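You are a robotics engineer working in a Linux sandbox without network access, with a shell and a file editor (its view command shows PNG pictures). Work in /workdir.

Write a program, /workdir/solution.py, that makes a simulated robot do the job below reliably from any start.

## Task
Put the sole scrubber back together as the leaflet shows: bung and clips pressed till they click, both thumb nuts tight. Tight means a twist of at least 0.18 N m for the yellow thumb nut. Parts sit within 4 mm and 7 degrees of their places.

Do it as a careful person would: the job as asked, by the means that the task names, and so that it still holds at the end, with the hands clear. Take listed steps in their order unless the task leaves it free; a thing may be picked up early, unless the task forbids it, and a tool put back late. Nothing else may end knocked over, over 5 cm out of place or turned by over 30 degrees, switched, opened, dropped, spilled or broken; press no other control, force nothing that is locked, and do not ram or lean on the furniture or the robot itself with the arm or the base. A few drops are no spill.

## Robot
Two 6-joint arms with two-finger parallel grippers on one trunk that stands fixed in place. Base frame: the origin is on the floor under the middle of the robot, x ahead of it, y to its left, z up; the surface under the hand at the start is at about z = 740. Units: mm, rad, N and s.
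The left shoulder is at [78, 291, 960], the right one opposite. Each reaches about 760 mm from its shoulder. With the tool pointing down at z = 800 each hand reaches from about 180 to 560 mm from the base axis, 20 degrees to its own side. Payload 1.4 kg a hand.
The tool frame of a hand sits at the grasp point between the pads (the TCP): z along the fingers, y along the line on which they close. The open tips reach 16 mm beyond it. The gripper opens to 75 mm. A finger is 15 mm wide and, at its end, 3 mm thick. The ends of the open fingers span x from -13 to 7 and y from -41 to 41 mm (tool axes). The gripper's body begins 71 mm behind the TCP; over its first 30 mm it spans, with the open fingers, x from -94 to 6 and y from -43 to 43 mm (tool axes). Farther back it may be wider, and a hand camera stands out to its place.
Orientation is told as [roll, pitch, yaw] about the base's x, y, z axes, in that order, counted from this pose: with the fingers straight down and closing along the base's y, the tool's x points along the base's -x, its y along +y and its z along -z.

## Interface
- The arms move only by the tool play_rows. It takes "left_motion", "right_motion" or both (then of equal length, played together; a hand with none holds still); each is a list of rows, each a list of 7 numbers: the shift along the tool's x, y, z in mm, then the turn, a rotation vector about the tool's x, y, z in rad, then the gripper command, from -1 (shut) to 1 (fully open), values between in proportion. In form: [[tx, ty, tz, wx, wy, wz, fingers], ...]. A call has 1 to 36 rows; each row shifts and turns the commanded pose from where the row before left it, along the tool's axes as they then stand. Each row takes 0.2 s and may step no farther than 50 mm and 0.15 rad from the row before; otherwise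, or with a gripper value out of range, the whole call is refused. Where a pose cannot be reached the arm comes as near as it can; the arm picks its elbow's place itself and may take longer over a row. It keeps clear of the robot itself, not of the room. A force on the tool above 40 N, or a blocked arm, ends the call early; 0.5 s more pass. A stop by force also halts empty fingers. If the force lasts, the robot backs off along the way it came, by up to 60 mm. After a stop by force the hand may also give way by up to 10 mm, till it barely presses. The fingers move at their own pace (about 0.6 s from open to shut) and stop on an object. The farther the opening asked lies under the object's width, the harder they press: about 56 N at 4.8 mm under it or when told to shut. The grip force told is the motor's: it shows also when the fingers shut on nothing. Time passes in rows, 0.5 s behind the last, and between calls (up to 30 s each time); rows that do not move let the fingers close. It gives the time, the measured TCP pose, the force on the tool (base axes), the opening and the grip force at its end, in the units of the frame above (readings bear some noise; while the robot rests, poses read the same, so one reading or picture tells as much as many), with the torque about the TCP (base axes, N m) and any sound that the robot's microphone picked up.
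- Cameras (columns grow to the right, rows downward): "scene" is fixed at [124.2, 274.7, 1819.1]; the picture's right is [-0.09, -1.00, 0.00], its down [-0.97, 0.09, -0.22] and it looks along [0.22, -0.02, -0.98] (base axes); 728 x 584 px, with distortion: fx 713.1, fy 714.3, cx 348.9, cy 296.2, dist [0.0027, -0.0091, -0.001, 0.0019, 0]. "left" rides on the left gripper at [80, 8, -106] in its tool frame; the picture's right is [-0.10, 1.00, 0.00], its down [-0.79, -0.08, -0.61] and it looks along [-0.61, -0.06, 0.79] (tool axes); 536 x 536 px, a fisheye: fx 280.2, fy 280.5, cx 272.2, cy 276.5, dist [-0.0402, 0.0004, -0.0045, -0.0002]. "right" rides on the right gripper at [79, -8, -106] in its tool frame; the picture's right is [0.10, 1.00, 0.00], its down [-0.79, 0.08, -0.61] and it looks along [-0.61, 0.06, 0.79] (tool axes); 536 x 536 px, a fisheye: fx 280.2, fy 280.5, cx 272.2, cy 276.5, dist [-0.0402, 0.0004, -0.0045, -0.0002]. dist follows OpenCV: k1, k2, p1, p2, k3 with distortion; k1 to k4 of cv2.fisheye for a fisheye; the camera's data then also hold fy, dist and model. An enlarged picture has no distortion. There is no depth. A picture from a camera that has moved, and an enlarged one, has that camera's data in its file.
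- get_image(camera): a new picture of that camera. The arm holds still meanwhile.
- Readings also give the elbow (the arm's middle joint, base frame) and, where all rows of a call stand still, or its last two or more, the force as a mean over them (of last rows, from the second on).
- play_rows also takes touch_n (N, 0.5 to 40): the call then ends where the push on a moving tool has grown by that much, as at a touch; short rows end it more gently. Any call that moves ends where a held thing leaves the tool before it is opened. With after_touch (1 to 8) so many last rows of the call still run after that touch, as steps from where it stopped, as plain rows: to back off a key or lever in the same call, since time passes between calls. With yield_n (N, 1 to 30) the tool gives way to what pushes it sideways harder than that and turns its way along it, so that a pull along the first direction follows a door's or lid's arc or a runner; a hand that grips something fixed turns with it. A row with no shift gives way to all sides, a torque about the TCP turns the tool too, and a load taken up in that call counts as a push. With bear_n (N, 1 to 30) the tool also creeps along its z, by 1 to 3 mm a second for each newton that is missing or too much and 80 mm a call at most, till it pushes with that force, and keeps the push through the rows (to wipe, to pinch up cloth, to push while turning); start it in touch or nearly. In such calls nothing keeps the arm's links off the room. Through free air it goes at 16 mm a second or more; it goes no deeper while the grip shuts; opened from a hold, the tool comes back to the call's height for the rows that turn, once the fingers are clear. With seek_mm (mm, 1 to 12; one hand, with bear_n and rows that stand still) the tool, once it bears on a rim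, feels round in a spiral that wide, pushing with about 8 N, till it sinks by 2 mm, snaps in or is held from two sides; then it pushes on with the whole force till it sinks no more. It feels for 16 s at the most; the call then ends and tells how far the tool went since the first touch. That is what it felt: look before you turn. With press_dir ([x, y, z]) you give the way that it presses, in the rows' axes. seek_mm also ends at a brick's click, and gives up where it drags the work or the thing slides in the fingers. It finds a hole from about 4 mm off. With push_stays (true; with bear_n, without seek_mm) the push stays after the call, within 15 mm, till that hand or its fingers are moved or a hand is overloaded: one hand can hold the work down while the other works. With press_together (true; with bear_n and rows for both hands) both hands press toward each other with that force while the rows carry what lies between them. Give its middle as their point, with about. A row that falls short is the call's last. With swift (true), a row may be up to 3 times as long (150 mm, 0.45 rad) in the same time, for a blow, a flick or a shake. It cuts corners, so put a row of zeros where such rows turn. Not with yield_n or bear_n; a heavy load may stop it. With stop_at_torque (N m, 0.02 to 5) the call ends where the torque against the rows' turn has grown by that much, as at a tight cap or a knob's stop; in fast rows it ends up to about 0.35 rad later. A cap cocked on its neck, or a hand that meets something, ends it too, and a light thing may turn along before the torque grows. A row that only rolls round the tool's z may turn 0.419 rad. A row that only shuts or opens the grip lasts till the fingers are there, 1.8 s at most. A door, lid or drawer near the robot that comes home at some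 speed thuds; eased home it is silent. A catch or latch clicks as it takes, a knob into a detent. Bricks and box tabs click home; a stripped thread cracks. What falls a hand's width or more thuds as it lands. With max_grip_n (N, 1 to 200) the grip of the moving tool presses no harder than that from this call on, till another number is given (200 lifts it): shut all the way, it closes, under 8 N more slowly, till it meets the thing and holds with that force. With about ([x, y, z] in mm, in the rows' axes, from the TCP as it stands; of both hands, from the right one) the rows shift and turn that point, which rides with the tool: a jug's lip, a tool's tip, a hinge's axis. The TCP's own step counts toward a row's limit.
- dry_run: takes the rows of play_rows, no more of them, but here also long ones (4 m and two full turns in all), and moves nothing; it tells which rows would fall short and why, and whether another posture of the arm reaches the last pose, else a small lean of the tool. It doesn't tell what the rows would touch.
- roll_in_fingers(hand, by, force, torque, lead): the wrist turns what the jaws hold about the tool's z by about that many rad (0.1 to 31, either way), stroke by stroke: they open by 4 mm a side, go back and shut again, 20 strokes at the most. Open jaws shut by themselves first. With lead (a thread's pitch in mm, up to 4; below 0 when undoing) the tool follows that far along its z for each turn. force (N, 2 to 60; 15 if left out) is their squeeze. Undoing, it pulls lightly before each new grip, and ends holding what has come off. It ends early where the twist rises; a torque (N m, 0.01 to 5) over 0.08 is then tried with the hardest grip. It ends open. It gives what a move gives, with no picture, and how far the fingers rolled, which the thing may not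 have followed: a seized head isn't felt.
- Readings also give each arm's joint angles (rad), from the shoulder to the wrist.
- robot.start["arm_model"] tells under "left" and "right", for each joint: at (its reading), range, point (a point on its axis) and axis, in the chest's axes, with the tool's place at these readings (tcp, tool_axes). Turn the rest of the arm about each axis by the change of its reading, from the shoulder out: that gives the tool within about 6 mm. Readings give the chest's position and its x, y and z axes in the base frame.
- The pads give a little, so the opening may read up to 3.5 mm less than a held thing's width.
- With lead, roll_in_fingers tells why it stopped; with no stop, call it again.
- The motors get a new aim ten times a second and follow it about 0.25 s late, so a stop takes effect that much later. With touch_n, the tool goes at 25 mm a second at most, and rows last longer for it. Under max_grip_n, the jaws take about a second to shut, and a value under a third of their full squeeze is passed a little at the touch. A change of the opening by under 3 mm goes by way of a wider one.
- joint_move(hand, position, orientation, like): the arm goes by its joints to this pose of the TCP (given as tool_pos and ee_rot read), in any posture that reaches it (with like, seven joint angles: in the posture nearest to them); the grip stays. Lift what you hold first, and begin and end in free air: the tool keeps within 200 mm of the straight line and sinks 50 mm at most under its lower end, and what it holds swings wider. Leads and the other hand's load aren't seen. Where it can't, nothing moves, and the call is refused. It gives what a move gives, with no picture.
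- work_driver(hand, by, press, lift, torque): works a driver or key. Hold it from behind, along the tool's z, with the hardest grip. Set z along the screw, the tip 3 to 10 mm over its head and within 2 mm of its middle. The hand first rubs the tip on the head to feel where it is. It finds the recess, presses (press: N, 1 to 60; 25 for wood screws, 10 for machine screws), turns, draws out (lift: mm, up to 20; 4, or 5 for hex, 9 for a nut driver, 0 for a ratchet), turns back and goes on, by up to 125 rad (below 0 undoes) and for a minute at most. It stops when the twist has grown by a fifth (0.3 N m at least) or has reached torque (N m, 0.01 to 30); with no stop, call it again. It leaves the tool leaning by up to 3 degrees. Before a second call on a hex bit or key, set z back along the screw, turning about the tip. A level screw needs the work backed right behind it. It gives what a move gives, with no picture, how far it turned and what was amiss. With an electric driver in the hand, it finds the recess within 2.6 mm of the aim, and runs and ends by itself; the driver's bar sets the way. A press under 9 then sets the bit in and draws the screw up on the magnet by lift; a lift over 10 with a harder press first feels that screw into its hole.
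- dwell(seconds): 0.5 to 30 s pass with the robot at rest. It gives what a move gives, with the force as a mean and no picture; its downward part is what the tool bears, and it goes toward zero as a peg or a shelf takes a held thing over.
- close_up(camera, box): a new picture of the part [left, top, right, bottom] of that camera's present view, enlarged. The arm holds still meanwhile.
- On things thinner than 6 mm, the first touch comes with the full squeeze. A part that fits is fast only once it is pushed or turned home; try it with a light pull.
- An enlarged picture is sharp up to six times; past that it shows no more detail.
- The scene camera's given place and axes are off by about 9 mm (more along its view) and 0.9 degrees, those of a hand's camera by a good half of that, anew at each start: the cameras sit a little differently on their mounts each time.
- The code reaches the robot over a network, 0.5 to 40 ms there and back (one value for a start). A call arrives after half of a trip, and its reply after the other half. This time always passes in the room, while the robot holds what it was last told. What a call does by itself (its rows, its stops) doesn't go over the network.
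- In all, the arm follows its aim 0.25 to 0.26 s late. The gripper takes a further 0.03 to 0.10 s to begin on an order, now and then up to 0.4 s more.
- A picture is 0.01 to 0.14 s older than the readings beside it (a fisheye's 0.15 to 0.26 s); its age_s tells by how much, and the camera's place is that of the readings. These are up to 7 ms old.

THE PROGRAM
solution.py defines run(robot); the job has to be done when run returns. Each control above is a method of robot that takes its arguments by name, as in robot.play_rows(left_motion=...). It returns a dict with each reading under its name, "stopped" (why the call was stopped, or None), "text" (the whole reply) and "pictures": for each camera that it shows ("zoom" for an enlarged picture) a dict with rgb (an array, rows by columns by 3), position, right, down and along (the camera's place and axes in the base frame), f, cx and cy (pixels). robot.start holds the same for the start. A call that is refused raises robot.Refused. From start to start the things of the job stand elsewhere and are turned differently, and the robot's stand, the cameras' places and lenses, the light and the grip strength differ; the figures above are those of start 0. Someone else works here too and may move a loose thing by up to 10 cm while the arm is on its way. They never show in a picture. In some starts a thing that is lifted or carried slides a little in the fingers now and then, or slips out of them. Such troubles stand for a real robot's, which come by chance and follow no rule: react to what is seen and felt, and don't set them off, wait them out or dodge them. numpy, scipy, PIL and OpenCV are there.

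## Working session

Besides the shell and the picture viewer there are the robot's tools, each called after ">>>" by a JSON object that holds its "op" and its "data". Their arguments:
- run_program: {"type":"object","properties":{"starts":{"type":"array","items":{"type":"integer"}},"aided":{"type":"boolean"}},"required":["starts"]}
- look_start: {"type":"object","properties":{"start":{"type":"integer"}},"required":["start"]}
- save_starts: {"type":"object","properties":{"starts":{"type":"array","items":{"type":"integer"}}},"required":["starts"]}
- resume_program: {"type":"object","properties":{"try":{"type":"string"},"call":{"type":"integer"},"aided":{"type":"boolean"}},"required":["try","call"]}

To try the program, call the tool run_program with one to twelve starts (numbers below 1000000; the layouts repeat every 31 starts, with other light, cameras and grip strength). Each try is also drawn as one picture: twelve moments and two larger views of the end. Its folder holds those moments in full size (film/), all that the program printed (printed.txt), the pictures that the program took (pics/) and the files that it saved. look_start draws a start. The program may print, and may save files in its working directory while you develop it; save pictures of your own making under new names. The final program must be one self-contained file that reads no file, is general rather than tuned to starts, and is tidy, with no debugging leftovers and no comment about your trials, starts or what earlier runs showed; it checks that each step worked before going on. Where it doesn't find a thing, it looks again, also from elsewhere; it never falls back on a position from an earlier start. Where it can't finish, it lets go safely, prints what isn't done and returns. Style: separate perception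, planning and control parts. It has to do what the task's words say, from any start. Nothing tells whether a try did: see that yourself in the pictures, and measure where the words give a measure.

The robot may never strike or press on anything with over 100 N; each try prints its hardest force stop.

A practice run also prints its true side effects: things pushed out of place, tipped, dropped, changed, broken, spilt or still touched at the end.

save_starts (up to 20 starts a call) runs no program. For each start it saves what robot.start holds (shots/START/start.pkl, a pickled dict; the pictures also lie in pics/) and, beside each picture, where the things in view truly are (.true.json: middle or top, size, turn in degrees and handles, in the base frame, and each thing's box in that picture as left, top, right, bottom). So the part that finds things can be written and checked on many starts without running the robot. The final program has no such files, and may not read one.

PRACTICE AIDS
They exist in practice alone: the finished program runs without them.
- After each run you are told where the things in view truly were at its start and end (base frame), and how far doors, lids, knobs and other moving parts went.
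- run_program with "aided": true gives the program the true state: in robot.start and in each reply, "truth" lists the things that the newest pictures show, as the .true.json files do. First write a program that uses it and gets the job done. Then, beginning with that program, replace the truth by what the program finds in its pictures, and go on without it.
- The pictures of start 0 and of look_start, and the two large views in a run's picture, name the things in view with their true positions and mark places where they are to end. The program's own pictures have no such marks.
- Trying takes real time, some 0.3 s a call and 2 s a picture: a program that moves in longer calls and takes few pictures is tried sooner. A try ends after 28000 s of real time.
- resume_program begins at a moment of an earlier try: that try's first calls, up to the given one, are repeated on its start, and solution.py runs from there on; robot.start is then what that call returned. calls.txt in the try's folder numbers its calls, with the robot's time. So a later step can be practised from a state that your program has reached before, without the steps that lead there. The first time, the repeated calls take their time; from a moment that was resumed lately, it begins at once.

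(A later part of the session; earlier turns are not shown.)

```bash
cd /workdir; cat src/e_track.py
```

```text
# =============================================================================
# Perception: fitting shapes to pictures
# =============================================================================


def white_of(rgb):
    """The colour that plain light grey has in a picture."""
    pixels = rgb[::4, ::4].reshape(-1, 3).astype(np.float32)
    high = pixels.max(axis=1)
    grey = (high - pixels.min(axis=1) < 0.22 * high) & (high > np.percentile(high, 55)) & (high < 250)
    return np.median(pixels[grey], axis=0) if grey.sum() > 50 else np.full(3, 150, np.float32)


def sample(image, pixels):
    flat = np.asarray(pixels, np.float32).reshape(-1, 2)
    values = ndimage.map_coordinates(image, flat[:, ::-1].T, order=1, mode="nearest")
    return values.reshape(np.shape(pixels)[:-1])


class Shot:
    """A placed view with the screens, as (solids, pose) pairs, that may hide things in it."""

    CELL = 4

    def __init__(self, view, white, screens=()):
        self.view, self.white, self.screens = view, white, list(screens)
        self.images, self.depth = {}, None

    @property
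    def eye(self):
        return self.view.pose.p

    def behind(self, screens):
        """The same picture with further screens."""
        other = Shot(self.view, self.white, self.screens + list(screens))
        other.images = self.images
        return other

    def image(self, colour, blur=0.0, evened=False):
        """How strongly each pixel shows a colour, 1 being its usual strength; `evened` makes shadows count less."""
        if "tones" not in self.images:
            hue, saturation, value = cv2.split(cv2.cvtColor(self.view.rgb / self.white, cv2.COLOR_RGB2HSV))
            self.images["tones"] = hue, saturation * value, (self.view.rgb / self.white).mean(axis=2)
        if (colour, blur, evened) not in self.images:
            hue, chroma, brightness = self.images["tones"]
            if blur:
                image = cv2.GaussianBlur(np.clip(self.image(colour), 0, 1), (0, 0), blur)
            elif evened:
                image = 1.7 * self.image(colour) / (self.image(colour) + 0.7)
            elif colour.hue is None:
                image = np.clip(1 - (brightness + colour.width * chroma) / colour.strength, 0, 1)
            else:
                apart = np.abs(hue - colour.hue)
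                image = np.clip(3 - 2 * np.minimum(apart, 360 - apart) / colour.width, 0, 1) * chroma / colour.strength
            self.images[colour, blur, evened] = image.astype(np.float32)
        return self.images[colour, blur, evened]

    def channels(self):
        """Red, green and blue, evened so that steps in the shadow count as well."""
        if "channels" not in self.images:
            self.images["channels"] = cv2.split(np.log(self.view.rgb / self.white + np.float32(0.35)))
        return self.images["channels"]

    def headings(self, colour):
        """At each pixel, the squared normal of the edge there as a complex number; small away from a colour's edges."""
        if ("headings", colour) not in self.images:
            slopes = np.array([[ndimage.gaussian_filter(channel, 1.2, order) for order in ((0, 1), (1, 0))]
                               for channel in self.channels()])
            slopes = slopes[:, 0] + 1j * slopes[:, 1]
            heading, energy = (ndimage.gaussian_filter(image.sum(axis=0), 1.2) for image in (slopes ** 2, np.abs(slopes) ** 2))
            beside = np.clip(ndimage.maximum_filter(self.image(colour, 1), 9) / 0.25, 0.2, 1)
            self.images["headings", colour] = beside * heading / (energy + 0.015 ** 2)
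        return self.images["headings", colour]

    def scale(self, point):
        """Pixels per millimetre at a point."""
        pixels = self.view.project(point + np.vstack([np.zeros(3), self.view.pose.R.T[:2]]))
        return np.linalg.norm(pixels[1:] - pixels[0], axis=1).mean()

    def reach(self, rays, swell):
        reach = np.full(len(rays), np.inf)
        for solids, pose in self.screens:
            reach = np.minimum(reach, cast(solids, pose.inv()(self.eye), rays @ pose.R, swell)[0])
        return reach

    def hides(self, points, swell=1.5):
        return self.reach(unit(points - self.eye), swell) < np.linalg.norm(points - self.eye, axis=1) - swell

    def look_up(self, image, points):
        """An image's values at many points, and which of them are in sight."""
        if self.depth is None:
            columns, rows = (np.arange(0, size, self.CELL) + self.CELL / 2 for size in self.view.size)
            rays = self.view.rays_of(grid(columns, rows)) @ self.view.pose.R.T
            self.depth = self.reach(rays, 1.0).reshape(len(columns), len(rows))
        local = self.view.pose.inv()(points)
        pixels = self.view.pixels_of(local)
        seen = self.view.inside(pixels) & (local[..., 2] > 0)
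        column, row = np.moveaxis(np.round(pixels * seen[..., None]).astype(int), -1, 0)
        seen &= np.linalg.norm(local, axis=-1) < self.depth[column // self.CELL, row // self.CELL] + 8
        return image[row, column], seen

    def flattened(self, image, plane, half, step):
        """An image laid onto the x-y plane of a pose, with where it is in sight and the points that it stands for."""
        ticks = both_ways(half, step)
        points = plane(grid(ticks, ticks, [0])).reshape(len(ticks), len(ticks), 3)
        values, seen = self.look_up(image, points)
        return values * seen, seen, points


class Matches:
    """Points of a shape, each tied along a direction in the picture to the pixel where it was found."""

    def __init__(self, view, points, found, normals, weights, expected, ragged=False):
        self.view, self.points, self.found, self.normals = view, points, found, normals
        self.weights, self.expected, self.ragged = weights, expected, ragged

    def misfit(self, pose, swell=0.0):
        """How far each point is off, if ragged outlines seem wider than the shape's by `swell`."""
        return np.sum((self.view.project(pose(self.points)) - self.found) * self.normals, axis=1) - swell * self.ragged


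class Shape:
    """Solids that show one colour, whose edges may be clearer in another.

    If they are `glossy`, either of two faces can be the brighter one, and a face may mirror another colour.
    """

    def __init__(self, colour, solids, glossy=False, edge_colour=None):
        self.colour, self.solids, self.glossy, self.edge_colour = colour, solids, glossy, edge_colour or colour
        corners = np.vstack([solid.corners for solid in solids])
        self.low, self.high = corners.min(axis=0), corners.max(axis=0)
        self.middle, self.size = (self.low + self.high) / 2, (self.high - self.low).max()
        self.ragged = any(solid.fuzz for solid in solids)

    def stain(self, shot):
        """An image in which the shape makes a bright patch."""
        return shot.image(self.colour, 1)

    def probes(self, eye, count):
        """Points on and round the shape, as seen from an eye, with the shade expected at each."""
        rim = 0.2 * np.median(self.high - self.low)
        aims = np.random.default_rng(0).uniform(self.low - rim, self.high + rim, (count, 3))
        rays = unit(aims - eye)
        reach, shade = cast(self.solids, eye, rays)
        nearest = min(np.linalg.norm(self.middle - eye) - 0.3 * self.size, reach.min())
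        points = eye + rays * np.where(np.isfinite(reach), reach, nearest)[:, None]
        return points[np.isfinite(shade)], shade[np.isfinite(shade)]

    def nearby(self, shot, poses, reach):
        """The likeliest of some poses, when each may shift by up to `reach` mm along the camera's three axes."""
        pace = self.size / 40 if self.ragged else 2.5 / shot.scale(poses[0].p)
        axes = np.vstack([shot.view.pose.R.T[:2], unit(poses[0](self.middle) - shot.eye)])
        shifts = grid(*map(both_ways, reach, (pace, pace, 3.5))) @ axes
        if self.ragged:
            return search([shot], self, poses, shifts, 800)[0]
        best = poses[0], -1.0
        for pose in poses:
            points, _, _, normals, _, length, *_ = (values[::2] for values in self.edges(shot, pose))
            pixels = shot.view.project(pose(points) + shifts[:, None]).round().astype(int)
            column, row = np.moveaxis(np.clip(pixels, 0, np.subtract(shot.view.size, 1)), -1, 0)
            scores = (shot.headings(self.colour)[row, column] @ (length * (normals @ (1, -1j)) ** 2)).real / (length.sum() + 20)
            if scores.max() > best[1]:
                best = pose.shifted(shifts[scores.argmax()]), scores.max()
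        return best[0]

    def edges(self, shot, pose):
        """The pieces of edge in sight.

        Gives their points, pixels, tangents, normals toward the stronger shade, steps in shade, lengths and
        raggedness in pixels, and whether the step may also go the other way.
        """
        view = shot.view
        eye, scale = pose.inv()(shot.eye), shot.scale(pose(self.middle))
        outlines = [solid.outline(eye, np.clip(5 / scale, 0.8, 5)) for solid in self.solids]
        points, along, length = (np.concatenate(column) for column in zip(*outlines))
        grain = np.repeat([max(solid.fuzz * scale, 1) for solid in self.solids], [len(piece[0]) for piece in outlines])
        across = unit(np.cross(unit(points - eye), along) + 1e-9)
        reach, shade = cast(self.solids, eye, unit(np.vstack([points + 0.25 * across, points - 0.25 * across]) - eye))
        step = np.nan_to_num(np.subtract(*shade.reshape(2, -1)))
        either_way = self.glossy & (shade.reshape(2, -1).min(axis=0) > 0.5)
        pixels = view.project(pose(points))
        keep = reach.reshape(2, -1).max(axis=0) > np.linalg.norm(points - eye, axis=1) - 1.5
        keep &= (np.abs(step) > 0.25) & view.inside(pixels, 3)
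        keep[keep] = ~shot.hides(pose(points[keep]))
        tangents = view.project(pose(points + along)) - pixels
        stretch = np.linalg.norm(tangents, axis=1) + 1e-9
        tangents /= stretch[:, None]
        normals = tangents[:, ::-1] * (1, -1)
        normals *= np.sign(np.sum((view.project(pose(points + across)) - pixels) * normals, axis=1) * step)[:, None]
        return [values[keep] for values in (points, pixels, tangents, normals, np.abs(step), length * stretch, grain, either_way)]

    def match(self, shot, pose, radius):
        """Ties each piece of visible edge to the nearest fitting step in the picture."""
        points, pixels, tangents, normals, step, length, grain, either_way = self.edges(shot, pose)
        by_any_colour = self.glossy and radius < 5 and not self.ragged
        images = shot.channels() if by_any_colour else [shot.image(self.edge_colour, evened=self.glossy)]
        along, across = tangents * grain[:, None], normals * grain[:, None]
        offsets, slopes = nearest_steps(images, pixels, along, across, radius, either_way | by_any_colour)
        expected = step * np.minimum(length / 4, 1.0) / np.sqrt(grain)
        weights = expected * np.clip(slopes / (0.12 * step) - 0.25, 0, 1)
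        found = pixels + offsets[:, None] * across
        return Matches(shot.view, points, found, normals / grain[:, None], weights, expected, grain > 1)


class Dots(Shape):
    """A plate with dark dots on its top face."""

    def __init__(self, colour, solids, dots, radius):
        super().__init__(colour, solids)
        self.dots, self.radius = dots, radius
        self.window = grid(both_ways(2 * radius, 0.5), both_ways(2 * radius, 0.5), [0])
        self.window = self.window[np.linalg.norm(self.window, axis=1) < 1.8 * radius]

    def stain(self, shot):
        specks = cv2.morphologyEx(shot.image(self.colour), cv2.MORPH_TOPHAT, np.ones((6, 6), np.uint8))
        return np.clip(specks / 0.04 - 1, 0, 2) * (shot.image(self.colour, 3) < 0.6)

    def nearby(self, shot, poses, reach):
        found = [self.search(shot, pose, 0.6 * self.size + max(reach), both_ways(0.04, 0.04), 1.0) for pose in poses]
        return max(found, key=score_of)[0]

    def match(self, shot, pose, radius):
        """Ties each visible dot to the middle of the dark spot beside it."""
        view, image = shot.view, shot.image(self.colour)
        dots = self.dots[view.inside(view.project(pose(self.dots)), 8)]
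        dots = dots[~shot.hides(pose(dots), self.radius + 1)]
        spots, off_middle = dots.copy(), np.linalg.norm(self.window, axis=1) / self.radius
        for _ in range(3):
            dark = sample(image, view.project(pose(spots[:, None] + self.window)))
            plate = np.median(dark[:, off_middle > 1.3], axis=1)
            contrast = np.percentile(dark, 88, axis=1) - plate
            mass = np.clip((dark - plate[:, None]) / (contrast[:, None] + 1e-3) - 0.3, 0, 0.4) + 1e-6
            spots += mass @ self.window / mass.sum(axis=1, keepdims=True)
        roundness = mass[:, off_middle < 0.8].mean(axis=1) - mass[:, off_middle > 1.3].mean(axis=1)
        weights = np.clip(contrast / 0.06 - 0.5, 0, 1) * np.clip(roundness / 0.1 - 2, 0, 1)
        return Matches(view, np.repeat(dots, 2, axis=0), np.repeat(view.project(pose(spots)), 2, axis=0),
                       np.tile(np.eye(2), (len(dots), 1)), np.repeat(2 * weights, 2), np.full(2 * len(dots), 2.0))

    def search(self, shot, plane, half, yaws, step):
        """The best match of the dots on the plane of a pose, among turns about its z, and its likeness."""
        level = self.dots[0, 2]
        dark, seen, points = shot.flattened(shot.image(self.colour), plane @ upright(0, 0, level), half, step)
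        dark = cv2.GaussianBlur(dark.astype(np.float32), (0, 0), 1.0 / step)
        disc = cv2.getStructuringElement(cv2.MORPH_ELLIPSE, (2 * round(1.7 * self.radius / step) + 1,) * 2)
        spots = np.minimum(cv2.morphologyEx(dark, cv2.MORPH_TOPHAT, disc), 0.2) * cv2.erode(seen.astype(np.uint8), disc)
        reach = round(0.55 * self.size / step)
        rough = np.random.default_rng(0).normal(0, 0.02, spots.shape).astype(np.float32)
        best = plane, -1.0
        for yaw in yaws:
            stamp = np.zeros((2 * reach + 1,) * 2, np.float32)
            for x, y, _ in self.dots @ turn_z(yaw).T / step + reach:
                cv2.circle(stamp, (round(16 * y), round(16 * x)), round(16 * self.radius / step), 1.0, -1, shift=4)
            _, score, _, (column, row) = cv2.minMaxLoc(cv2.matchTemplate(spots + rough, stamp, cv2.TM_CCOEFF_NORMED))
            if score > best[1]:
                best = Pose(plane.R @ turn_z(yaw), points[row + reach, column + reach]) @ upright(0, 0, -level), score
        return best


def nearest_steps(images, pixels, tangents, normals, radius, either_way):
    """How far along each normal some images rise (or, `either_way`, change) most steeply nearby, and how steeply."""
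    offsets = both_ways(radius + 2, 0.5)
    lines = pixels[:, None] + offsets[:, None] * normals[:, None]
    profiles = [sum(sample(image, lines + k * tangents[:, None]) for k in both_ways(1.4, 0.7)) / 5 for image in images]
    slopes = ndimage.gaussian_filter1d(profiles, 1.6, axis=2, order=1, mode="nearest") * 2
    slope = np.where(either_way[:, None], np.linalg.norm(slopes, axis=0), slopes[0])
    peaks = np.zeros_like(slope)
    peaks[:, 1:-1] = slope[:, 1:-1] * ((slope[:, 1:-1] >= slope[:, :-2]) & (slope[:, 1:-1] > slope[:, 2:]))
    best = np.clip(np.argmax(peaks * np.exp(-0.5 * (offsets / (0.8 * radius)) ** 2), axis=1), 1, len(offsets) - 2)
    rows = np.arange(len(best))
    before, peak, after = (slope[rows, best + k] for k in (-1, 0, 1))
    shift = np.clip(0.5 * (before - after) / np.minimum(before - 2 * peak + after, -1e-9), -1, 1)
    return offsets[best] + 0.5 * shift, peaks[rows, best]


@dataclass
class Fit:
    """A pose, the share of the shape's edges that were found there, their amount, and the pose's covariance."""
    pose: Pose
    share: float
    amount: float
    covariance: np.ndarray


def spread_of(angles, lengths, axes=np.eye(3)):
    """The covariance of a pose that may be off by so much about and along some axes."""
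    both = np.kron(np.eye(2), axes)
    return both @ np.diag(np.square([*np.broadcast_to(angles, 3), *np.broadcast_to(lengths, 3)])) @ both.T


def fit_shape(shot, shape, guess, spread, radii, start=None):
    """Refines a shape's pose; `spread` is the guess's covariance in the shape's axes, `radii` are in pixels."""
    trust = block_diag(np.linalg.inv(spread), 2.0)
    change = np.append((guess.inv() @ (start or guess)).twist, 0.0)
    steps = np.diag([1e-4] * 3 + [1e-2] * 4)

    def misfit(change):
        return matches.misfit(guess.nudged(change[:6]), change[6])

    for radius in radii:
        matches = shape.match(shot, guess.nudged(change[:6]), radius)
        if matches.weights.sum() < 3:
            return Fit(guess.nudged(change[:6]), 0.0, 0.0, spread)
        error = misfit(change)
        slopes = np.stack([(misfit(change + step) - error) / step.max() for step in steps], 1)
        move = np.zeros(7)
        for scale in np.geomspace(radius / 2, max(radius / 8, 0.45), 5):
            firm = matches.weights / (1 + ((error + slopes @ move) / scale) ** 2) ** 2 / (3 * scale) ** 2
            sure = (slopes.T * firm) @ slopes + trust
            move = -np.linalg.solve(sure, (slopes.T * firm) @ error + trust @ change)
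        change = change + move
    amount = matches.weights[np.abs(misfit(change)) < max(1.2, radii[-1] / 2.5)].sum()
    DEV["swell"] = change[6]  #DEV
    return Fit(guess.nudged(change[:6]), amount / matches.expected.sum(), amount, np.linalg.inv(sure)[:6, :6])


def likeness(shot, shape, points, shade):
    """Correlation of the picture with the expected shades for stacks of probes, less where they are hidden."""
    blur = np.clip(round(0.02 * shape.size * shot.scale(points.reshape(-1, 3).mean(axis=0))), 1, 3)
    values, seen = shot.look_up(shot.image(shape.colour, blur), points)
    share = seen / (seen.sum(axis=-1, keepdims=True) + 1e-6)
    values = values - np.sum(share * values, axis=-1, keepdims=True)
    shade = shade - np.sum(share * shade, axis=-1, keepdims=True)
    scatter = (np.sum(share * values ** 2, axis=-1) + 0.006) * (np.sum(share * shade ** 2, axis=-1) + 0.003)
    return np.sum(share * values * shade, axis=-1) / np.sqrt(scatter) * np.minimum(seen.mean(axis=-1) / 0.6, 1) ** 0.5


def score_of(found):
    return found[1]


def search(shots, shape, poses, shifts, count=300):
    """The most likely among some poses, each moved by some shifts, and its likeness."""
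    best = poses[0], -1.0
    for pose in poses:
        scores = np.zeros(len(shifts))
        for shot in shots:
            points, shade = shape.probes(pose.inv()(shot.eye), count)
            scores += likeness(shot, shape, pose(points) + shifts[:, None], shade) / len(shots)
        if scores.max() > best[1]:
            best = pose.shifted(shifts[scores.argmax()]), scores.max()
    return best


def level_shifts(reach, step):
    return grid(both_ways(reach, step), both_ways(reach, step), [0])


def search_round_eye(shot, shape, guess, reach):
    """The most likely among turns of a guess round the camera, by up to `reach` rad, and its likeness."""
    points, shade = shape.probes(guess.inv()(shot.eye), 900)
    spokes, best = guess(points) - shot.eye, np.zeros(3)
    for ticks in (both_ways(reach, reach / 4), both_ways(reach / 6, reach / 12)):
        turns = best + grid(ticks, ticks, ticks)
        turned = spokes @ np.swapaxes(Rotation.from_rotvec(turns).as_matrix(), 1, 2)
        scores = likeness(shot, shape, shot.eye + turned, shade)
        best = turns[scores.argmax()]
    return guess.turned(best, shot.eye), scores.max()
```

```bash
cd /workdir; cat src/h_find.py
```

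```text
# =============================================================================
# Perception: finding things
# =============================================================================


@dataclass(eq=False)
class Thing:
    """Something that was seen, and how well it matched its kind."""
    kind: Kind
    pose: Pose
    score: float

    @property
    def middle(self):
        return self.pose(self.kind.middle)


class Plan:
    """A patch of a surface as a grid of points, onto which the images of several shots are laid."""

    def __init__(self, shots, x, y, step, lay):
        self.shots, self.step = shots, step
        columns, rows = np.arange(*x, step), np.arange(*y, step)
        self.points = lay(grid(columns, rows, [0]).reshape(len(columns), len(rows), 3))

    def blend(self, image_of):
        """The mean of the shots' images, the near and steep ones counting most, and where any shows the ground."""
        total, weight = np.zeros(self.points.shape[:2], np.float32), np.zeros(self.points.shape[:2], np.float32)
        for shot in self.shots:
            values, seen = shot.look_up(image_of(shot), self.points)
            worth = seen * view_worth(shot, self.points)
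            total, weight = total + worth * values, weight + worth
        return total / (weight + 1e-6), weight > 0.01

    def peaks(self, shape, size, count):
        """Places where a shape's stain stands out in a patch of about that size, the clearest first."""
        values, seen = self.blend(shape.stain)
        inner, outer, cover = (cv2.GaussianBlur(np.float32(image), (0, 0), share * size / self.step)
                               for image, share in ((values, 0.3), (values, 0.8), (seen, 0.8)))
        standout = (inner - outer / np.maximum(cover, 0.3)) * seen
        tops = np.nonzero((standout == ndimage.maximum_filter(standout, round(size / self.step))) & (standout > 0.06))
        return self.points[tops][np.argsort(-standout[tops])[:count]]


def view_worth(shot, points):
    """How well a shot would show things at some points: the nearer and the steeper, the better."""
    offset = shot.eye - points
    distance = np.linalg.norm(offset, axis=-1)
    return np.minimum(shot.view.focal[0] / distance, 1.5) ** 2 * (offset[..., 2] / distance) ** 2


def find_scrubber(shot):
    """A first guess of the scrubber's pose, with its studs away from the origin, and its likeness."""
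    best = Pose(), -1.0
    for x, y, _ in Plan([shot], (100, 1000), (-900, 900), 20, upright(0, 0, -15)).peaks(SCRUBBER, 220, 2):
        poses = [upright(x, y, 0, math.atan2(y, x) - math.pi / 2 + yaw) for yaw in both_ways(1.4, 0.14)]
        pose, _ = search([shot], SCRUBBER, poses, level_shifts(72, 12), 400)
        found = search([shot], SCRUBBER, [pose.turned(UP * yaw) for yaw in both_ways(0.1, 0.05)], level_shifts(12, 4), 900)
        best = max(best, found, key=score_of)
    return best


def fit_scrubber(shot, doubt, lean=0.06):
    """Fits the scrubber, which may lie `doubt` rad off its place as the camera sees it."""
    start, radii = Pose(), (10, 6, 4, 3)
    if doubt > 0.015:
        start, radii = search_round_eye(shot, SCRUBBER, start, min(2.5 * doubt, 0.16))[0], (16, 10, 6, 4, 3)
    return fit_shape(shot, SCRUBBER, start, spread_of((lean, lean, 0.06), 15.0), radii)


def find_leaflet(shots):
    """The leaflet's pose behind the scrubber, and its likeness."""
    step, half = 5, 600
    sheet = Plan([], (-210, 211), (0, 298), step, Pose()).points
    stamp = np.float32(sum(ink * np.all(np.abs(sheet[..., :2] - (x, y)) < (w, h), axis=-1) for x, y, w, h, ink in DRAWINGS))

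    def match(plane):
        dark, seen = Plan(shots, (-half, half), (0, 298), step, plane @ SHEET).blend(lambda shot: shot.image(DULL))
        ink = cv2.morphologyEx(np.float32(np.where(seen, dark, 1)), cv2.MORPH_TOPHAT, np.ones((15, 15), np.uint8)) * seen
        scores = cv2.matchTemplate(np.minimum(ink, 0.3), stamp, cv2.TM_CCOEFF_NORMED)[:, 0]
        return plane @ upright(scores.argmax() * step - half + 210, 0, 0), scores.max()

    pose, _ = max((match(upright(-150, y, TABLE)) for y in range(60, 220, 10)), key=score_of)
    planes = [pose @ upright(0, y, 0, yaw) for y, yaw in grid(both_ways(8, 4), both_ways(0.09, 0.03))]
    return max(map(match, planes), key=score_of)


def find_board(plan):
    """The draining board's solids: the wooden patch nearest to the scrubber, if there is one."""
    wooden = plan.blend(lambda shot: shot.image(WOOD, 1))[0] > 0.45
    labels, count = ndimage.label(ndimage.binary_opening(wooden, iterations=2))
    patches = [plan.points[labels == label] for label in range(1, count + 1)]
    patches = [patch for patch in patches if len(patch) * plan.step ** 2 > 5000]
    if not patches:
        return []
    patch = min(patches, key=lambda patch: np.linalg.norm(patch.mean(axis=0)))
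    middle, size, angle = cv2.minAreaRect(np.float32(patch[:, :2]))
    outline = cv2.boxPoints((middle, (size[0] + plan.step, size[1] + plan.step), angle))
    return [Solid([(x, y, z) for x, y in outline for z in (TABLE, BOARD_TOP - 2)])]


def match_rest(shot, kind, rest, place, level, reach):
    """The likeliest pose for a thing that rests one way within reach of a place, and its likeness."""
    if isinstance(kind.shape, Dots):
        plane = upright(*place[:2], level)
        pose, _ = kind.shape.search(shot, plane, 0.6 * kind.shape.size + reach, np.arange(0, math.pi, 0.07), 1.5)
        pose, score = kind.shape.search(shot, pose, 0.6 * kind.shape.size, both_ways(0.05, 0.02), 1.0)
        return pose, min(score / 0.8, 1)
    on_end = abs(rest[2, 2]) > 0.5
    yaws = ROUND if not on_end else ROUND[:1] if kind.alike is ROUND else ROUND[:12]
    step = max(kind.shape.size / 16, reach / 5)
    poses = [kind.resting(yaw @ rest, *place[:2], level) for yaw in yaws]
    pose, _ = search([shot], kind.shape, poses, level_shifts(reach, step), 200)
    poses = [pose.turned(UP * yaw, pose(kind.middle)) for yaw in (both_ways(0.17, 0.085) if len(yaws) > 1 else [0])]
    return search([shot], kind.shape, poses, level_shifts(step, step / 3), 600)


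def identify(shots, kind, place, level, reach):
    """The likeliest way for a thing of a kind to rest within reach of a place, going by the best two of some shots."""
    best = None
    for rest in kind.rests:
        found = sorted((match_rest(shot, kind, rest, place, level, reach) for shot in shots), key=score_of, reverse=True)
        score = np.mean([score for _, score in found[:2]]) - 0.05 * (rest is not kind.rests[0])
        if best is None or score > best.score:
            best = Thing(kind, found[0][0], score)
        if best.score > 0.84 or best.score < 0.3:
            break
    return best


def best_shots(shots, place, size, count):
    """The shots that show most of a thing of some size at a place, and show it best."""
    around = place + grid(*[(-size / 2, size / 2)] * 2, (0, size / 2))
    worth = [shot.look_up(shot.view.rgb, around)[1].mean() ** 3 * view_worth(shot, place) for shot in shots]
    return [shots[index] for index in np.argsort(worth)[::-1][:count] if worth[index] > 0.1 * max(worth)]


def fit_part(shot, kind, guess, tight, loose, reach=(5, 5, 3.5)):
    """Fits a part near a guess, with the looser of two spreads only where that plainly does better."""
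    start = kind.shape.nearby(shot, [guess], reach)
    near, far = (fit_shape(shot, kind.shape, guess, spread, (9, 6, 4.5, 3.5, 3), start) for spread in (tight, loose))
    return far if far.share > near.share + 0.05 else near


def fit_resting(shot, kind, guess):
    """Fits a part that rests on its level, or leans a little."""
    axes = guess.R.T
    return fit_part(shot, kind, guess, spread_of((0.004, 0.004, 0.15), (5, 5, 2.5), axes), spread_of(0.15, 6, axes))


def fit_any_rest(shot, kind, seen, expected, level):
    """Fits a part that was just seen in one pose and expected in another, in whichever way it rests on a level."""
    fits = [fit_resting(shot, kind, guess) for guess in (seen, expected)]
    if len(kind.rests) == 1:
        return max(fits, key=lambda fit: fit.share + 0.1 * (fit.pose.lean < 0.3))
    fits += [fit_resting(shot, kind, match_rest(shot, kind, rest, seen(kind.middle), level, 8)[0]) for rest in kind.rests]

    def merit(fit):
        looks = search([shot], kind.shape, [fit.pose], np.zeros((1, 3)), 1500)[1]
        looks += fit.share + 0.15 * fit.amount / max(other.amount + 1 for other in fits)
        off_level = abs(fit.pose(kind.corners)[:, 2].min() - level)
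        as_before = abs(fit.pose.R[2] @ expected.R[2]) > 0.9 and abs(fit.pose.lean - expected.lean) < 0.4
        DEV["merits"].append((round(math.degrees(fit.pose.lean)), round(fit.share, 2), round(looks, 2), round(off_level, 1)))  #DEV
        return looks - 0.06 * np.clip(off_level - 2, 0, 6) + 0.08 * (fit.pose.lean < 0.4) + 0.1 * as_before

    DEV["merits"] = []  #DEV
    return max(fits, key=merit)


def fit_held(shot, kind, tool, grip):
    """Fits a part between the fingers, where it may have slid; `grip` is its pose in the tool's frame."""
    guess, axes = tool @ grip, grip.R.T
    tight, loose = spread_of(0.005, (2, 1, 2), axes), spread_of((0.04, 0.15, 0.04), (4, 1, 4), axes)
    fit = fit_part(shot, kind, guess, tight, loose)
    if fit.share < 0.9:
        swung = [guess.turned(tool.R[:, 1] * angle, tool(PAD)) for angle in both_ways(0.6, 0.1)]
        slid = kind.shape.nearby(shot, swung, (2, 16, 10.5))
        other = fit_part(shot, kind, slid, loose, loose)
        fit = other if other.share > fit.share + 0.04 else fit
    if fit.share < 0.75 and len(kind.rests) > 1:
        quarters = (1, 2, 3) if len(kind.rests) > 2 else (1, 3)
        tumbled = [guess.turned(tool.R[:, 1] * count * math.pi / 2, guess(kind.middle)) for count in quarters]
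        others = [fit_part(shot, kind, kind.shape.nearby(shot, [pose], (2, 12, 10.5)), loose, loose) for pose in tumbled]
        DEV["tumbled"] = round(fit.share, 2), round(fit.amount), [(round(other.share, 2), round(other.amount)) for other in others]  #DEV
        others = [other for other in others if other.share > max(fit.share + 0.15, 0.6) and other.amount > fit.amount]
        fit = max(others, key=lambda other: other.share, default=fit)
    return fit


def fit_seated(shot, kind, seat):
    """Fits a part that should sit in its seat."""
    return fit_part(shot, kind, seat, spread_of(0.01, 0.8), spread_of(0.15, 6))


class World:
    """What is known of the table: the leaflet, the board, the loose things and the parts that sit in their seats.

    It also keeps the things that a close look didn't bear out, the places that the first looks didn't show, and the
    tool poses that were tried in vain.
    """

    def __init__(self):
        self.leaflet = [([LEAFLET_BODY], upright(x, 100, TABLE)) for x in (-150, -350)]
        self.board, self.loose, self.doubted, self.seated, self.in_vain = [], [], [], [], []
        self.unseen = True

    def take_stock(self, shots):
        """Notes all that some shots show. Unless it is found, the leaflet is taken to be wherever it might stand."""
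        leaflet, score = find_leaflet([shot.behind([(SCRUBBER_BODY, Pose())]) for shot in shots])
        note("leaflet", leaflet.p, round(math.degrees(leaflet.yaw)), round(score, 2))  #DEV
        if score > 0.45:
            self.leaflet = [([LEAFLET_BODY], leaflet)]
        shots = [shot.behind(self.screens()) for shot in shots]
        self.board = find_board(self.plan(shots, BOARD_TOP - TABLE))
        for kind in STEPS:
            self.take_in(shots, kind)
        self.unseen = ~np.any([shows_well(shot.behind(self.bodies()), self.places()) for shot in shots], axis=0)

    def places(self):
        """A coarse grid of points just over the table and what is fixed on it."""
        return self.plan([], 4, 20.0).points

    def free_seats(self, kind):
        return [seat for seat in kind.seats if not any(taken is seat for _, taken in self.seated)]

    def credit(self, thing):
        """A thing's score, less for each time that a close look didn't find it there."""
        misses = [old for old in self.doubted if old.kind is thing.kind and old.pose.gap(thing.pose)[0] < 15]
        return thing.score - 0.15 * len(misses)

    def candidates(self, kind):
        """The loose things of a kind, the surest first."""
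        return sorted((thing for thing in self.loose if thing.kind is kind), key=lambda thing: -self.credit(thing))

    def lacks(self, kind):
        """Whether fewer things of a kind are surely known than are still needed."""
        return sum(self.credit(thing) > 0.7 for thing in self.candidates(kind)) < len(self.free_seats(kind))

    def level_at(self, places):
        """The height of what a thing would rest on at some places."""
        x, y = np.abs(places[..., 0]), places[..., 1]
        level = np.full(x.shape, TABLE)
        for board in self.board:
            level[board.depth(places * (1, 1, 0) + UP * (TABLE + 3)) < 0] = BOARD_TOP
        level[(x < 138) & (np.abs(y) < 88)] = 0
        level[(x < 56) & (np.abs(y - WELL_Y) < 39)] = -52 if self.free_seats(SIEVE) else -33
        return level

    def assembled(self):
        return [(kind.body, seat) for kind, seat in self.seated]

    def screens(self):
        return [(SCRUBBER_BODY, Pose()), *self.leaflet, *self.assembled()]

    def bodies(self, without=None):
        things = [thing for kind in STEPS for thing in self.candidates(kind)[:len(self.free_seats(kind))]]
        return [(thing.kind.body, thing.pose) for thing in things if thing is not without]

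    def obstacles(self, without=None):
        return [(self.board + WALL, Pose()), *self.screens(), *self.bodies(without)]

    def plan(self, shots, height, step=4.0):
        return Plan(shots, *TABLE_TOP, step, lambda places: places + UP * (self.level_at(places)[..., None] + height))

    def take_in(self, shots, kind):
        """Notes the things of a kind that some shots show, in place of those that were known there."""
        size = np.median(kind.shape.high - kind.shape.low)
        heights = (60, 20) if kind is BOTTLE else (kind.resting(np.eye(3), 0, 0, 3)(kind.middle)[2],)
        seen = []
        for place in np.vstack([self.plan(shots, height).peaks(kind.shape, size, len(kind.seats) + 3) for height in heights]):
            clearest = best_shots(shots, place, size, 3)
            if clearest:
                seen.append(identify(clearest, kind, place, self.level_at(place), 0.3 * kind.shape.size + 5))
        self.loose = [thing for thing in self.loose
                      if thing.kind is not kind or not any(in_plain_sight(shot, thing) for shot in shots)]
        for thing in seen:
            self.note(thing)

    def note(self, new):
        """Keeps a thing, unless something that matches better stands in its place, or a seated part."""
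        def near(middle):
            return np.linalg.norm((middle - new.middle)[:2]) < 0.5 * new.kind.shape.size + 5

        twins = [old for old in self.candidates(new.kind) if near(old.middle)]
        in_seat = any(near(seat.p) for kind, seat in self.seated if kind is new.kind)
        if new.score > 0.62 and on_table(new.middle) and not in_seat and all(new.score > old.score - 0.03 for old in twins):
            self.loose = [thing for thing in self.loose if thing not in twins] + [new]


def on_table(places, margin=0.0):
    low, high = np.transpose(TABLE_TOP)
    return np.all((places[..., :2] > low + margin) & (places[..., :2] < high - margin), axis=-1)


def shows_well(shot, places):
    return shot.look_up(shot.view.rgb, places)[1] & ~shot.hides(places.reshape(-1, 3)).reshape(places.shape[:-1]) & (view_worth(shot, places) > 0.3)


def in_plain_sight(shot, thing):
    corners = thing.pose(thing.kind.corners[thing.kind.corners[:, 2] > thing.kind.middle[2]])
    seen = shot.view.inside(shot.view.project(corners), 25) & ~shot.hides(corners, 6.0)
    return seen.all() and view_worth(shot, thing.middle) > 0.4
```

```bash
cd /workdir; cat src/t_handle.py src/u_nuts.py src/z_main.py
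```

```text
# =============================================================================
# Control: taking and setting parts
# =============================================================================

TAPS_PER_LOOK = 4
LIGHT_PUSH = 3.0
CLIP_INSET, CLIP_OUTSET = 2.3, 2.5


def outward_of(kind, seat):
    """The way from a clip's seat to its end plate; no way for other parts."""
    return vec(np.sign(seat.p[0]) * (kind is CLIP), 0, 0)


class Handler(Station):
    """Takes parts from the table and sets them into their seats."""

    def study(self, arm, thing):
        """Looks closely at a loose thing; gives it as it lies now, or None if it is gone."""
        world, kind = self.world, thing.kind
        screens = world.screens() + world.bodies(thing)
        capture = self.look(arm)
        level = max(world.level_at(thing.middle), thing.pose(kind.corners)[:, 2].min() - 4)
        seen = identify([self.calibration.shot(capture).behind(screens)], kind, thing.middle, level, 14)
        note("study", kind.name, round(seen.score, 2), seen.middle - thing.middle)  #DEV
        world.loose.remove(thing)
        if seen.score > 0.6:
            zoom = self.zoom(capture, seen.pose(kind.corners)).behind(screens)
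            fit = fit_any_rest(zoom, kind, seen.pose, thing.pose, level)
            show_part("rest", zoom, kind, fit, seen.pose)  #DEV
            fit.pose.lean > 0.3 and (note("    lean", round(math.degrees(fit.pose.lean)), DEV.get("merits")), tell_truth(self, kind))  #DEV
            if fit.share > 0.27:
                world.loose.append(Thing(kind, fit.pose, max(seen.score, 0.9)))
                return world.loose[-1]
        world.doubted.append(thing)
        self.last_seen = thing.middle
        world.take_in([self.calibration.shot(capture).behind(world.screens())], kind)
        return None

    def approach(self, thing, move):
        """Looks at a thing and takes a hand up to it; gives the thing and the move as they are now, or None for either."""
        arm, skin = self.arms[move.hand], thing.pose(thing.kind.skin[::3])
        eye = move.start(self.calibration.mounts[arm.hand].p)
        hidden = self.planner(thing).share_in_sight(eye, skin) < 0.6 or self.world.credit(thing) < thing.score
        if not (hidden and self.look_from_above(skin, thing=thing)):
            self.travel(arm, move.start, opening=move.opening)
        seen = self.study(self.busy, thing)
        if seen is None or np.linalg.norm(seen.middle - thing.middle) > 20:
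            return seen, None
        planned, move = move, self.planner(seen).move_again(seen, move, seen.middle - thing.middle)
        if not move:
            return seen, None
        if hidden or move.start.gap(planned.start)[1] > 0.3:
            self.travel(arm, move.start, opening=move.opening)
            self.look(arm)
        near, far = move.along(move.way_in)
        arm.asked = move.opening
        arm.glide([far, near])
        arm.settle(near, PAD, 1.2, tries=2)
        arm.glide([move.tool], 5)
        arm.settle(move.tool, PAD, 1.2, tries=2)
        return seen, move

    def shove(self, thing, move):
        """Pushes a thing along the table with the fingers' ends."""
        thing, move = self.approach(thing, move)
        if move:
            thing.pose = thing.pose.shifted(move.shift)
            self.arms[move.hand].glide(move.along(move.way_out), 6)
            note("shoved by", move.shift, "to", thing.middle)  #DEV

    def take(self, thing, pick):
        """Picks a thing up; gives it as Held, or None if it wasn't where it was expected or wasn't caught."""
        thing, pick = self.approach(thing, pick)
        if not pick:
            return None
        arm = self.arms[pick.hand]
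        note("at part", pick.tool.inv()(arm.tool.p), np.degrees(pick.tool.gap(arm.tool)[1]).round(2))  #DEV
        grip = arm.tool.inv() @ pick.tool @ pick.held.grip
        if pick.tool.gap(arm.tool)[0] < 4:
            arm.grip(0)
            note("gripped", arm.opening, "of", pick.held.width, pick.tool.inv()(arm.tool.p), arm.reply[arm.hand + "_grasp_force"])  #DEV
        if not -5 < arm.opening - pick.held.width < 2:
            self.world.in_vain.append(pick.tool)
            arm.grip(pick.opening)
            arm.relax()
            arm.glide(pick.along(pick.way_in))
            return None
        self.world.loose.remove(thing)
        self.held = dataclasses.replace(pick.held, grip=grip.shifted((0, -grip(thing.kind.middle)[1], 0)))
        arm.relax()
        arm.glide(pick.along(pick.way_out))
        return self.held

    def inspect(self, held):
        """Looks at the scrubber and at the held part, and tells how far that part lay from where it was thought to."""
        arm, kind = self.arms[held.hand], held.kind
        capture = self.look(arm, [(kind.body, arm.tool @ held.grip)])
        expected = arm.tool @ held.grip
        zoom = self.zoom(capture, expected(kind.corners)).behind(self.world.screens())
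        fit = fit_held(zoom, kind, arm.tool, held.grip)
        show_part("held", zoom, kind, fit, expected, [(SCRUBBER_BODY + [drum(7.4, (-53, -52), centre=(0, WELL_Y))], Pose())])  #DEV
        if fit.share < 0.2:
            return 0.0
        held.grip = arm.tool.inv() @ fit.pose
        distance, angle = kind.gap(expected, fit.pose)
        return distance + 100 * angle

    def bring(self, held, seat):
        """Carries a part over a seat and sees how it lies; gives the seat as it is best turned for that, or None."""
        arm, kind, hover = self.arms[held.hand], held.kind, None
        for _ in range(3):
            turned, cost = self.planner().best_place(held, seat, hover)
            if cost == np.inf:
                return None
            hover = held.tool_for(turned, hover_height(kind, seat))
            self.travel(arm, hover, held.grip(kind.skin))
            if self.inspect(held) < 12:
                return turned
        return None

    def offset(self, held, seat):
        return self.arms[held.hand].tool(held.grip.p) - seat.p

    def enter_upright(self, held, aim):
        """Lines a held part up just over its opening and lets it a little way in."""
        arm, kind = self.arms[held.hand], held.kind
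        arm.glide([held.tool_for(aim, kind.entry + 7)], 8)
        arm.settle(held.tool_for(aim, kind.entry + 3.5), held.grip.p, 0.6, 3, max(kind.shape.size / 2, 50))
        state(self, arm, held, aim, "settled")  #DEV
        arm.feel_along([held.tool_for(aim, min(kind.entry - 8, kind.inside - 4))], 2.5)

    def enter_by_corner(self, held, aim):
        """Dips a corner of a close-fitting plate into its opening, slides it against both walls and levels it there."""
        arm, mouth, half = self.arms[held.hand], aim.shifted(UP * held.kind.entry), held.kind.corners.max(axis=0) * (1, 1, 0)
        ways = []
        for side in grid((-1, 1), (-1, 1), [0]):
            leaning = mouth.turned(np.cross(UP, side * 4 / (half + UP)), mouth.p + side * half)
            poses = [leaning.shifted(side * along + UP * z) for along, z in ((-2.5, 9), (-2.5, 4), (-2.5, -4), (6, -4))]
            ways.append([held.tool_for(pose) for pose in (*poses, mouth.shifted(side * 6 - UP * 12))])
        over, near, *inward = ways[self.planner().costs(arm.hand, ways, held.width).argmin()]
        arm.glide([over], 8)
        arm.settle(near, held.grip.p, 0.7, 3, 100)
        state(self, arm, held, aim, "settled")  #DEV
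        arm.feel_along(inward, 3)

    def press_home(self, held, seat):
        """Presses a part that is in its opening down, a clip along its end plate, and tells whether it went home."""
        arm, kind, outward = self.arms[held.hand], held.kind, outward_of(held.kind, seat)
        aim = seat.shifted(CLIP_OUTSET * outward)
        way = [held.tool_for(aim, self.offset(held, seat)[2])] if outward.any() else []
        with contextlib.suppress(Stopped):
            for force in (LIGHT_PUSH, *kind.forces):
                arm.push([*way, held.tool_for(aim)], held.grip.p, 1.5 * outward - force * UP)
                state(self, arm, held, seat, f"pressed {force:.0f}")  #DEV
                way, height = [], self.offset(held, seat)[2]
                if (arm.latched() if kind.clicks else height < 3) or (force > 20 and height > 3):
                    break
        return arm.latched() if kind.clicks else self.offset(held, seat)[2] < min(kind.inside, 12)

    def set_in(self, held, seat, landings):
        """Feels for a seat's opening and takes a part home; notes where it landed in vain, and tells whether it is home."""
        arm, kind = self.arms[held.hand], held.kind
        middle, drift = seat.shifted(-CLIP_INSET * outward_of(kind, seat)), np.zeros(3)
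        arm.sounds.clear()
        for _ in range(TAPS_PER_LOOK):
            aim = middle.shifted(next_tap(kind, landings) - drift)
            (self.enter_by_corner if kind is SIEVE else self.enter_upright)(held, aim)
            state(self, arm, held, seat, "entered")  #DEV
            landing = self.offset(held, middle)
            if landing[2] < kind.inside and self.press_home(held, seat):
                return True
            if kind is not SIEVE:
                drift = (drift + np.clip(landing + middle.p - aim.p, -2, 2) * (1, 1, 0)) / 2
            landings.append(aim.p - middle.p if kind is SIEVE else landing)
            arm.relax()
            if kind.clicks and arm.latched():
                return True
            arm.feel_along([arm.tool.shifted(UP * (kind.entry + 8 - self.offset(held, seat)[2]))], 6)
            if landing[2] < kind.inside < kind.entry:
                break
        arm.glide([held.tool_for(seat, hover_height(kind, seat))])
        return False

    def let_go(self, held, rise):
        arm = self.arms[held.hand]
        arm.relax(arm.bend_for(held.grip.p, -LIGHT_PUSH * UP * held.kind.clicks))
        arm.grip(self.planner().release_opening(held, arm.tool))
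        self.held = None
        arm.glide([arm.tool.shifted(UP * rise)])

    def set_down(self, held, rest=None):
        """Sets a held part down on the table, to rest in a given pose if the grip allows that or else in the best one."""
        arm, kind, pose = self.arms[held.hand], held.kind, None
        for _ in range(3):
            pose = rest and self.planner().best_landing(held, rest)
            if pose is None:
                rest = self.planner().best_stopover([(0.0, held)], self.world.free_seats(kind))[2]
                pose = rest and self.planner().best_landing(held, rest)
            if pose is None:
                raise Unfinished(f"there is no room to set the {kind.name} down")
            self.travel(arm, held.tool_for(pose, STOPOVER_HEIGHT), held.grip(kind.skin))
            if self.inspect(held) < 12:
                break
        arm.glide([held.tool_for(pose, 10)])
        arm.settle(held.tool_for(pose, 6), held.grip.p, 1.5, tries=2)
        arm.feel_along([held.tool_for(pose, -5)], 2.5)
        state(self, arm, held, pose, "set down, lean %.0f for %.0f" % (math.degrees(pose.lean), math.degrees(rest.lean)))  #DEV
        self.world.loose.append(Thing(kind, rest, 1.0))
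        self.let_go(held, STOPOVER_HEIGHT + 10)

    def view_seated(self, arm, kind, seat):
        """A fit of a part that should sit in a seat, from where the hand stands."""
        capture = self.look(arm, [(kind.body, seat)])
        others = [(solids, pose) for solids, pose in self.world.screens() if solids is not kind.body]
        zoom = self.zoom(capture, seat(kind.corners)).behind(others)
        fit = fit_seated(zoom, kind, seat)
        show_part("done", zoom, kind, fit, seat)  #DEV
        tell_truth(self, kind)  #DEV
        return fit


# =============================================================================
# Control: thumb nuts
# =============================================================================

THREAD_PITCH = 1.15
RUNNING_GRIP, RUNNING_TORQUE = 22, 0.13
TIGHT_TWIST, TWIST_STEP, TWIST_STEPS = 0.42, math.radians(4), 14
MOST_TURNS = 9


class Fitter(Handler):
    """Runs the thumb nuts down their studs, by strokes about the vertical, and twists them tight."""

    def tighten(self, seat):
        """Tells whether it got the nut on a seat down and tight; counts a nut that isn't there as lost."""
        home = seat.shifted(-THREAD_LENGTH * UP)
        cost, hand, stroke = self.planner().best_stroke(home)
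        if hand is None:
            raise Unfinished("no hand has room to turn the thumb nut")
        note("STROKES", hand, len(stroke), round(cost, 1), "tilt", 180 - np.degrees(stroke[0].lean).round())  #DEV
        arm = self.arms[hand]
        self.travel(arm, backed_off(stroke[0]).shifted(UP * THREAD_LENGTH), opening=STROKE_OPENING)
        fit = self.view_seated(arm, NUT, home.toward(seat, 0.5))
        checkpoint("nut", self, seat)  #DEV
        height = np.clip(fit.pose.p[2] - home.p[2] - 2, 0, 5) if fit.share > 0.4 else 3.0
        arm.glide([stroke[0].shifted(UP * height)], 5)
        tight = self.run_down(arm, stroke, height)
        arm.relax()
        lost = arm.opening < 10
        arm.grip(STROKE_OPENING)
        arm.glide([backed_off(arm.tool)], 8)
        fit = self.view_seated(arm, NUT, home)
        if lost and fit.share < 0.4:
            self.world.seated.pop()
            self.last_seen = seat.p
        return tight and not (fit.share > 0.6 and NUT.gap(home, fit.pose)[0] > 4)

    def run_down(self, arm, stroke, height):
        """Turns a nut from some height over its home until it is tight, and tells whether it got so."""
        angle, free_twists = STROKE_STEP * (len(stroke) - 1), [0.08]
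        for _ in range(math.ceil(MOST_TURNS * 2 * math.pi / angle)):
            tools = [tool.shifted(UP * height) for tool in stroke]
            self.open_and_return(arm, tools)
            ran = arm.wind(arm.joints_for(tools[1:]), RUNNING_GRIP, RUNNING_TORQUE)
            log_stroke(self, arm, tools[-1], "ran" if ran else "STUCK")  #DEV
            height = max(height - THREAD_PITCH * tools[0].gap(arm.tool)[1] / (2 * math.pi), 0)
            if ran and arm.opening < 10:
                return False
            if ran:
                free_twists.append(arm.twist)
                continue
            self.open_and_return(arm, tools)
            if self.twist_tight(arm, tools, max(np.median(free_twists), 0.08)):
                return True
        return False

    def open_and_return(self, arm, tools):
        """Lets go of the nut and goes back to the first of a stroke's poses."""
        path = arm.joints_for(tools)
        arm.asked = STROKE_OPENING
        arm.go_freely(path[:max(np.abs(path - arm.joints).sum(axis=1).argmin(), 1)][::-1], wait=1)
        arm.settle(tools[0], PAD, 2.0, tries=2)
        log_stroke(self, arm, tools[0], "  back")  #DEV

    def twist_tight(self, arm, tools, free_twist):
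        """Grips a nut hard and twists it step by step; tells whether it came to bear the torque that is wanted."""
        arm.grip(0)
        for count in range(1, min(TWIST_STEPS, int((len(tools) - 1) * STROKE_STEP / TWIST_STEP)) + 1):
            tool = tools[0].turned(-UP * count * TWIST_STEP, tools[0](PAD))
            arm.feel_along([tool], 4)
            lag = math.degrees(rotvec_of(arm.tool.R @ tool.R.T)[2])
            log_stroke(self, arm, tool, f"twist {count}")  #DEV
            if lag > 6 or lag > 2.5 and arm.twist - free_twist > TIGHT_TWIST:
                return True
        arm.relax()
        return False


# =============================================================================
# The job
# =============================================================================

ATTEMPTS = 16
LOOKS_PER_GRIP = 3


class Job(Fitter):
    """Puts the parts in, one after the other, and copes with what goes wrong."""

    def mount(self, kind):
        """Gets one more part of a kind into its seat, and a nut tight."""
        world, done = self.world, len(self.world.seated)
        world.in_vain.clear()
        for _ in range(ATTEMPTS):
            with self.guarded():
                if len(world.seated) == done:
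                    self.advance(kind)
                if len(world.seated) > done and (kind is not NUT or self.tighten(world.seated[-1][1])):
                    return
        raise Unfinished(f"the {kind.name} would not go into its place")

    def advance(self, kind):
        """Takes a part, unless one is held, and brings it to its seat or to a stopover."""
        if not self.held:
            thing, move, self.goal = self.choose(kind)
            (self.shove if isinstance(move, Shove) else self.take)(thing, move)
        if not self.held:
            return
        if self.goal in kind.seats:
            self.fit_in(self.held, self.goal)
        else:
            self.set_down(self.held, self.goal)

    def choose(self, kind):
        """The thing to take next, how to take it and where to; what lies on the scrubber comes first."""
        world, seats = self.world, self.world.free_seats(kind)
        for thorough in (False, True):
            if thorough or world.lacks(kind):
                self.search_for(kind, thorough)
            options = []
            for thing in world.candidates(kind)[:len(seats)]:
                cost, pick, goal = self.planner(thing).choose(thing, seats)
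                note("PLAN", kind.name, thing.middle, "cost %.1f" % cost, pick and (pick.hand, 'shove' if isinstance(pick, Shove) else 'askew' if pick.askew else round(math.degrees(pick.grasp.tilt)), pick.opening), goal and goal.p)  #DEV
                cost += 20 * (world.level_at(thing.middle) <= BOARD_TOP) + 40 * (world.credit(thing) < 0.7)
                options += [(cost, thing, pick, goal)] if pick else []
            if options:
                return min(options, key=cost_of)[1:]
        raise Unfinished(f"no {kind.name} was found where a hand can take it")

    def fit_in(self, held, seat):
        """Sets a held part into a seat and lets it go; failing that, gives the seat up as its goal."""
        landings = []
        for _ in range(LOOKS_PER_GRIP):
            grip, turned = held.grip, self.bring(held, seat)
            checkpoint("hover", self)  #DEV
            if turned is None:
                break
            if grip.gap(held.grip)[0] > 1.5:
                landings.clear()
            if self.set_in(held, turned, landings):
                self.world.seated.append((held.kind, seat))
                self.let_go(held, hover_height(held.kind, seat))
                self.confirm(self.arms[held.hand], held.kind, turned)
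                return
        self.goal = None

    def confirm(self, arm, kind, seat):
        """Looks whether the part that was set in last sits right, and counts it as loose again if it doesn't."""
        sprung = kind.clicks and not arm.latched()
        fit = self.view_seated(arm, kind, seat)
        if fit.share < 0.25 and self.look_from_above(seat(kind.middle)[None]):
            fit = self.view_seated(self.busy, kind, seat)
        distance, angle = kind.gap(seat, fit.pose)
        if sprung or fit.share > 0.45 and (distance > 4 or angle > math.radians(7)):
            self.world.seated.pop()
            self.world.loose.append(Thing(kind, fit.pose, 1.0))
        elif fit.share < 0.2 and not kind.clicks:
            self.world.seated.pop()
            self.last_seen = seat.p

    def finish(self):
        """Sets down whatever is still held, and takes the hands clear."""
        for _ in range(3):
            with self.guarded():
                if self.held:
                    try:
                        self.set_down(self.held)
                    except Unfinished:
                        self.let_go(self.held, 0)
                for arm in self.arms.values():
                    self.park(arm)
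                return


def run(robot):
    job, remaining = Job(robot), [kind for kind in STEPS for _ in kind.seats]
    try:
        job.survey()
        while remaining:
            checkpoint("step", job, remaining)  #DEV
            job.mount(remaining[0])
            remaining.pop(0)
    except (Unfinished, Stopped, robot.Refused) as trouble:
        print(f"Stopped early: {trouble}. Not done: {', '.join(kind.name for kind in remaining)}.")
    job.finish()
```

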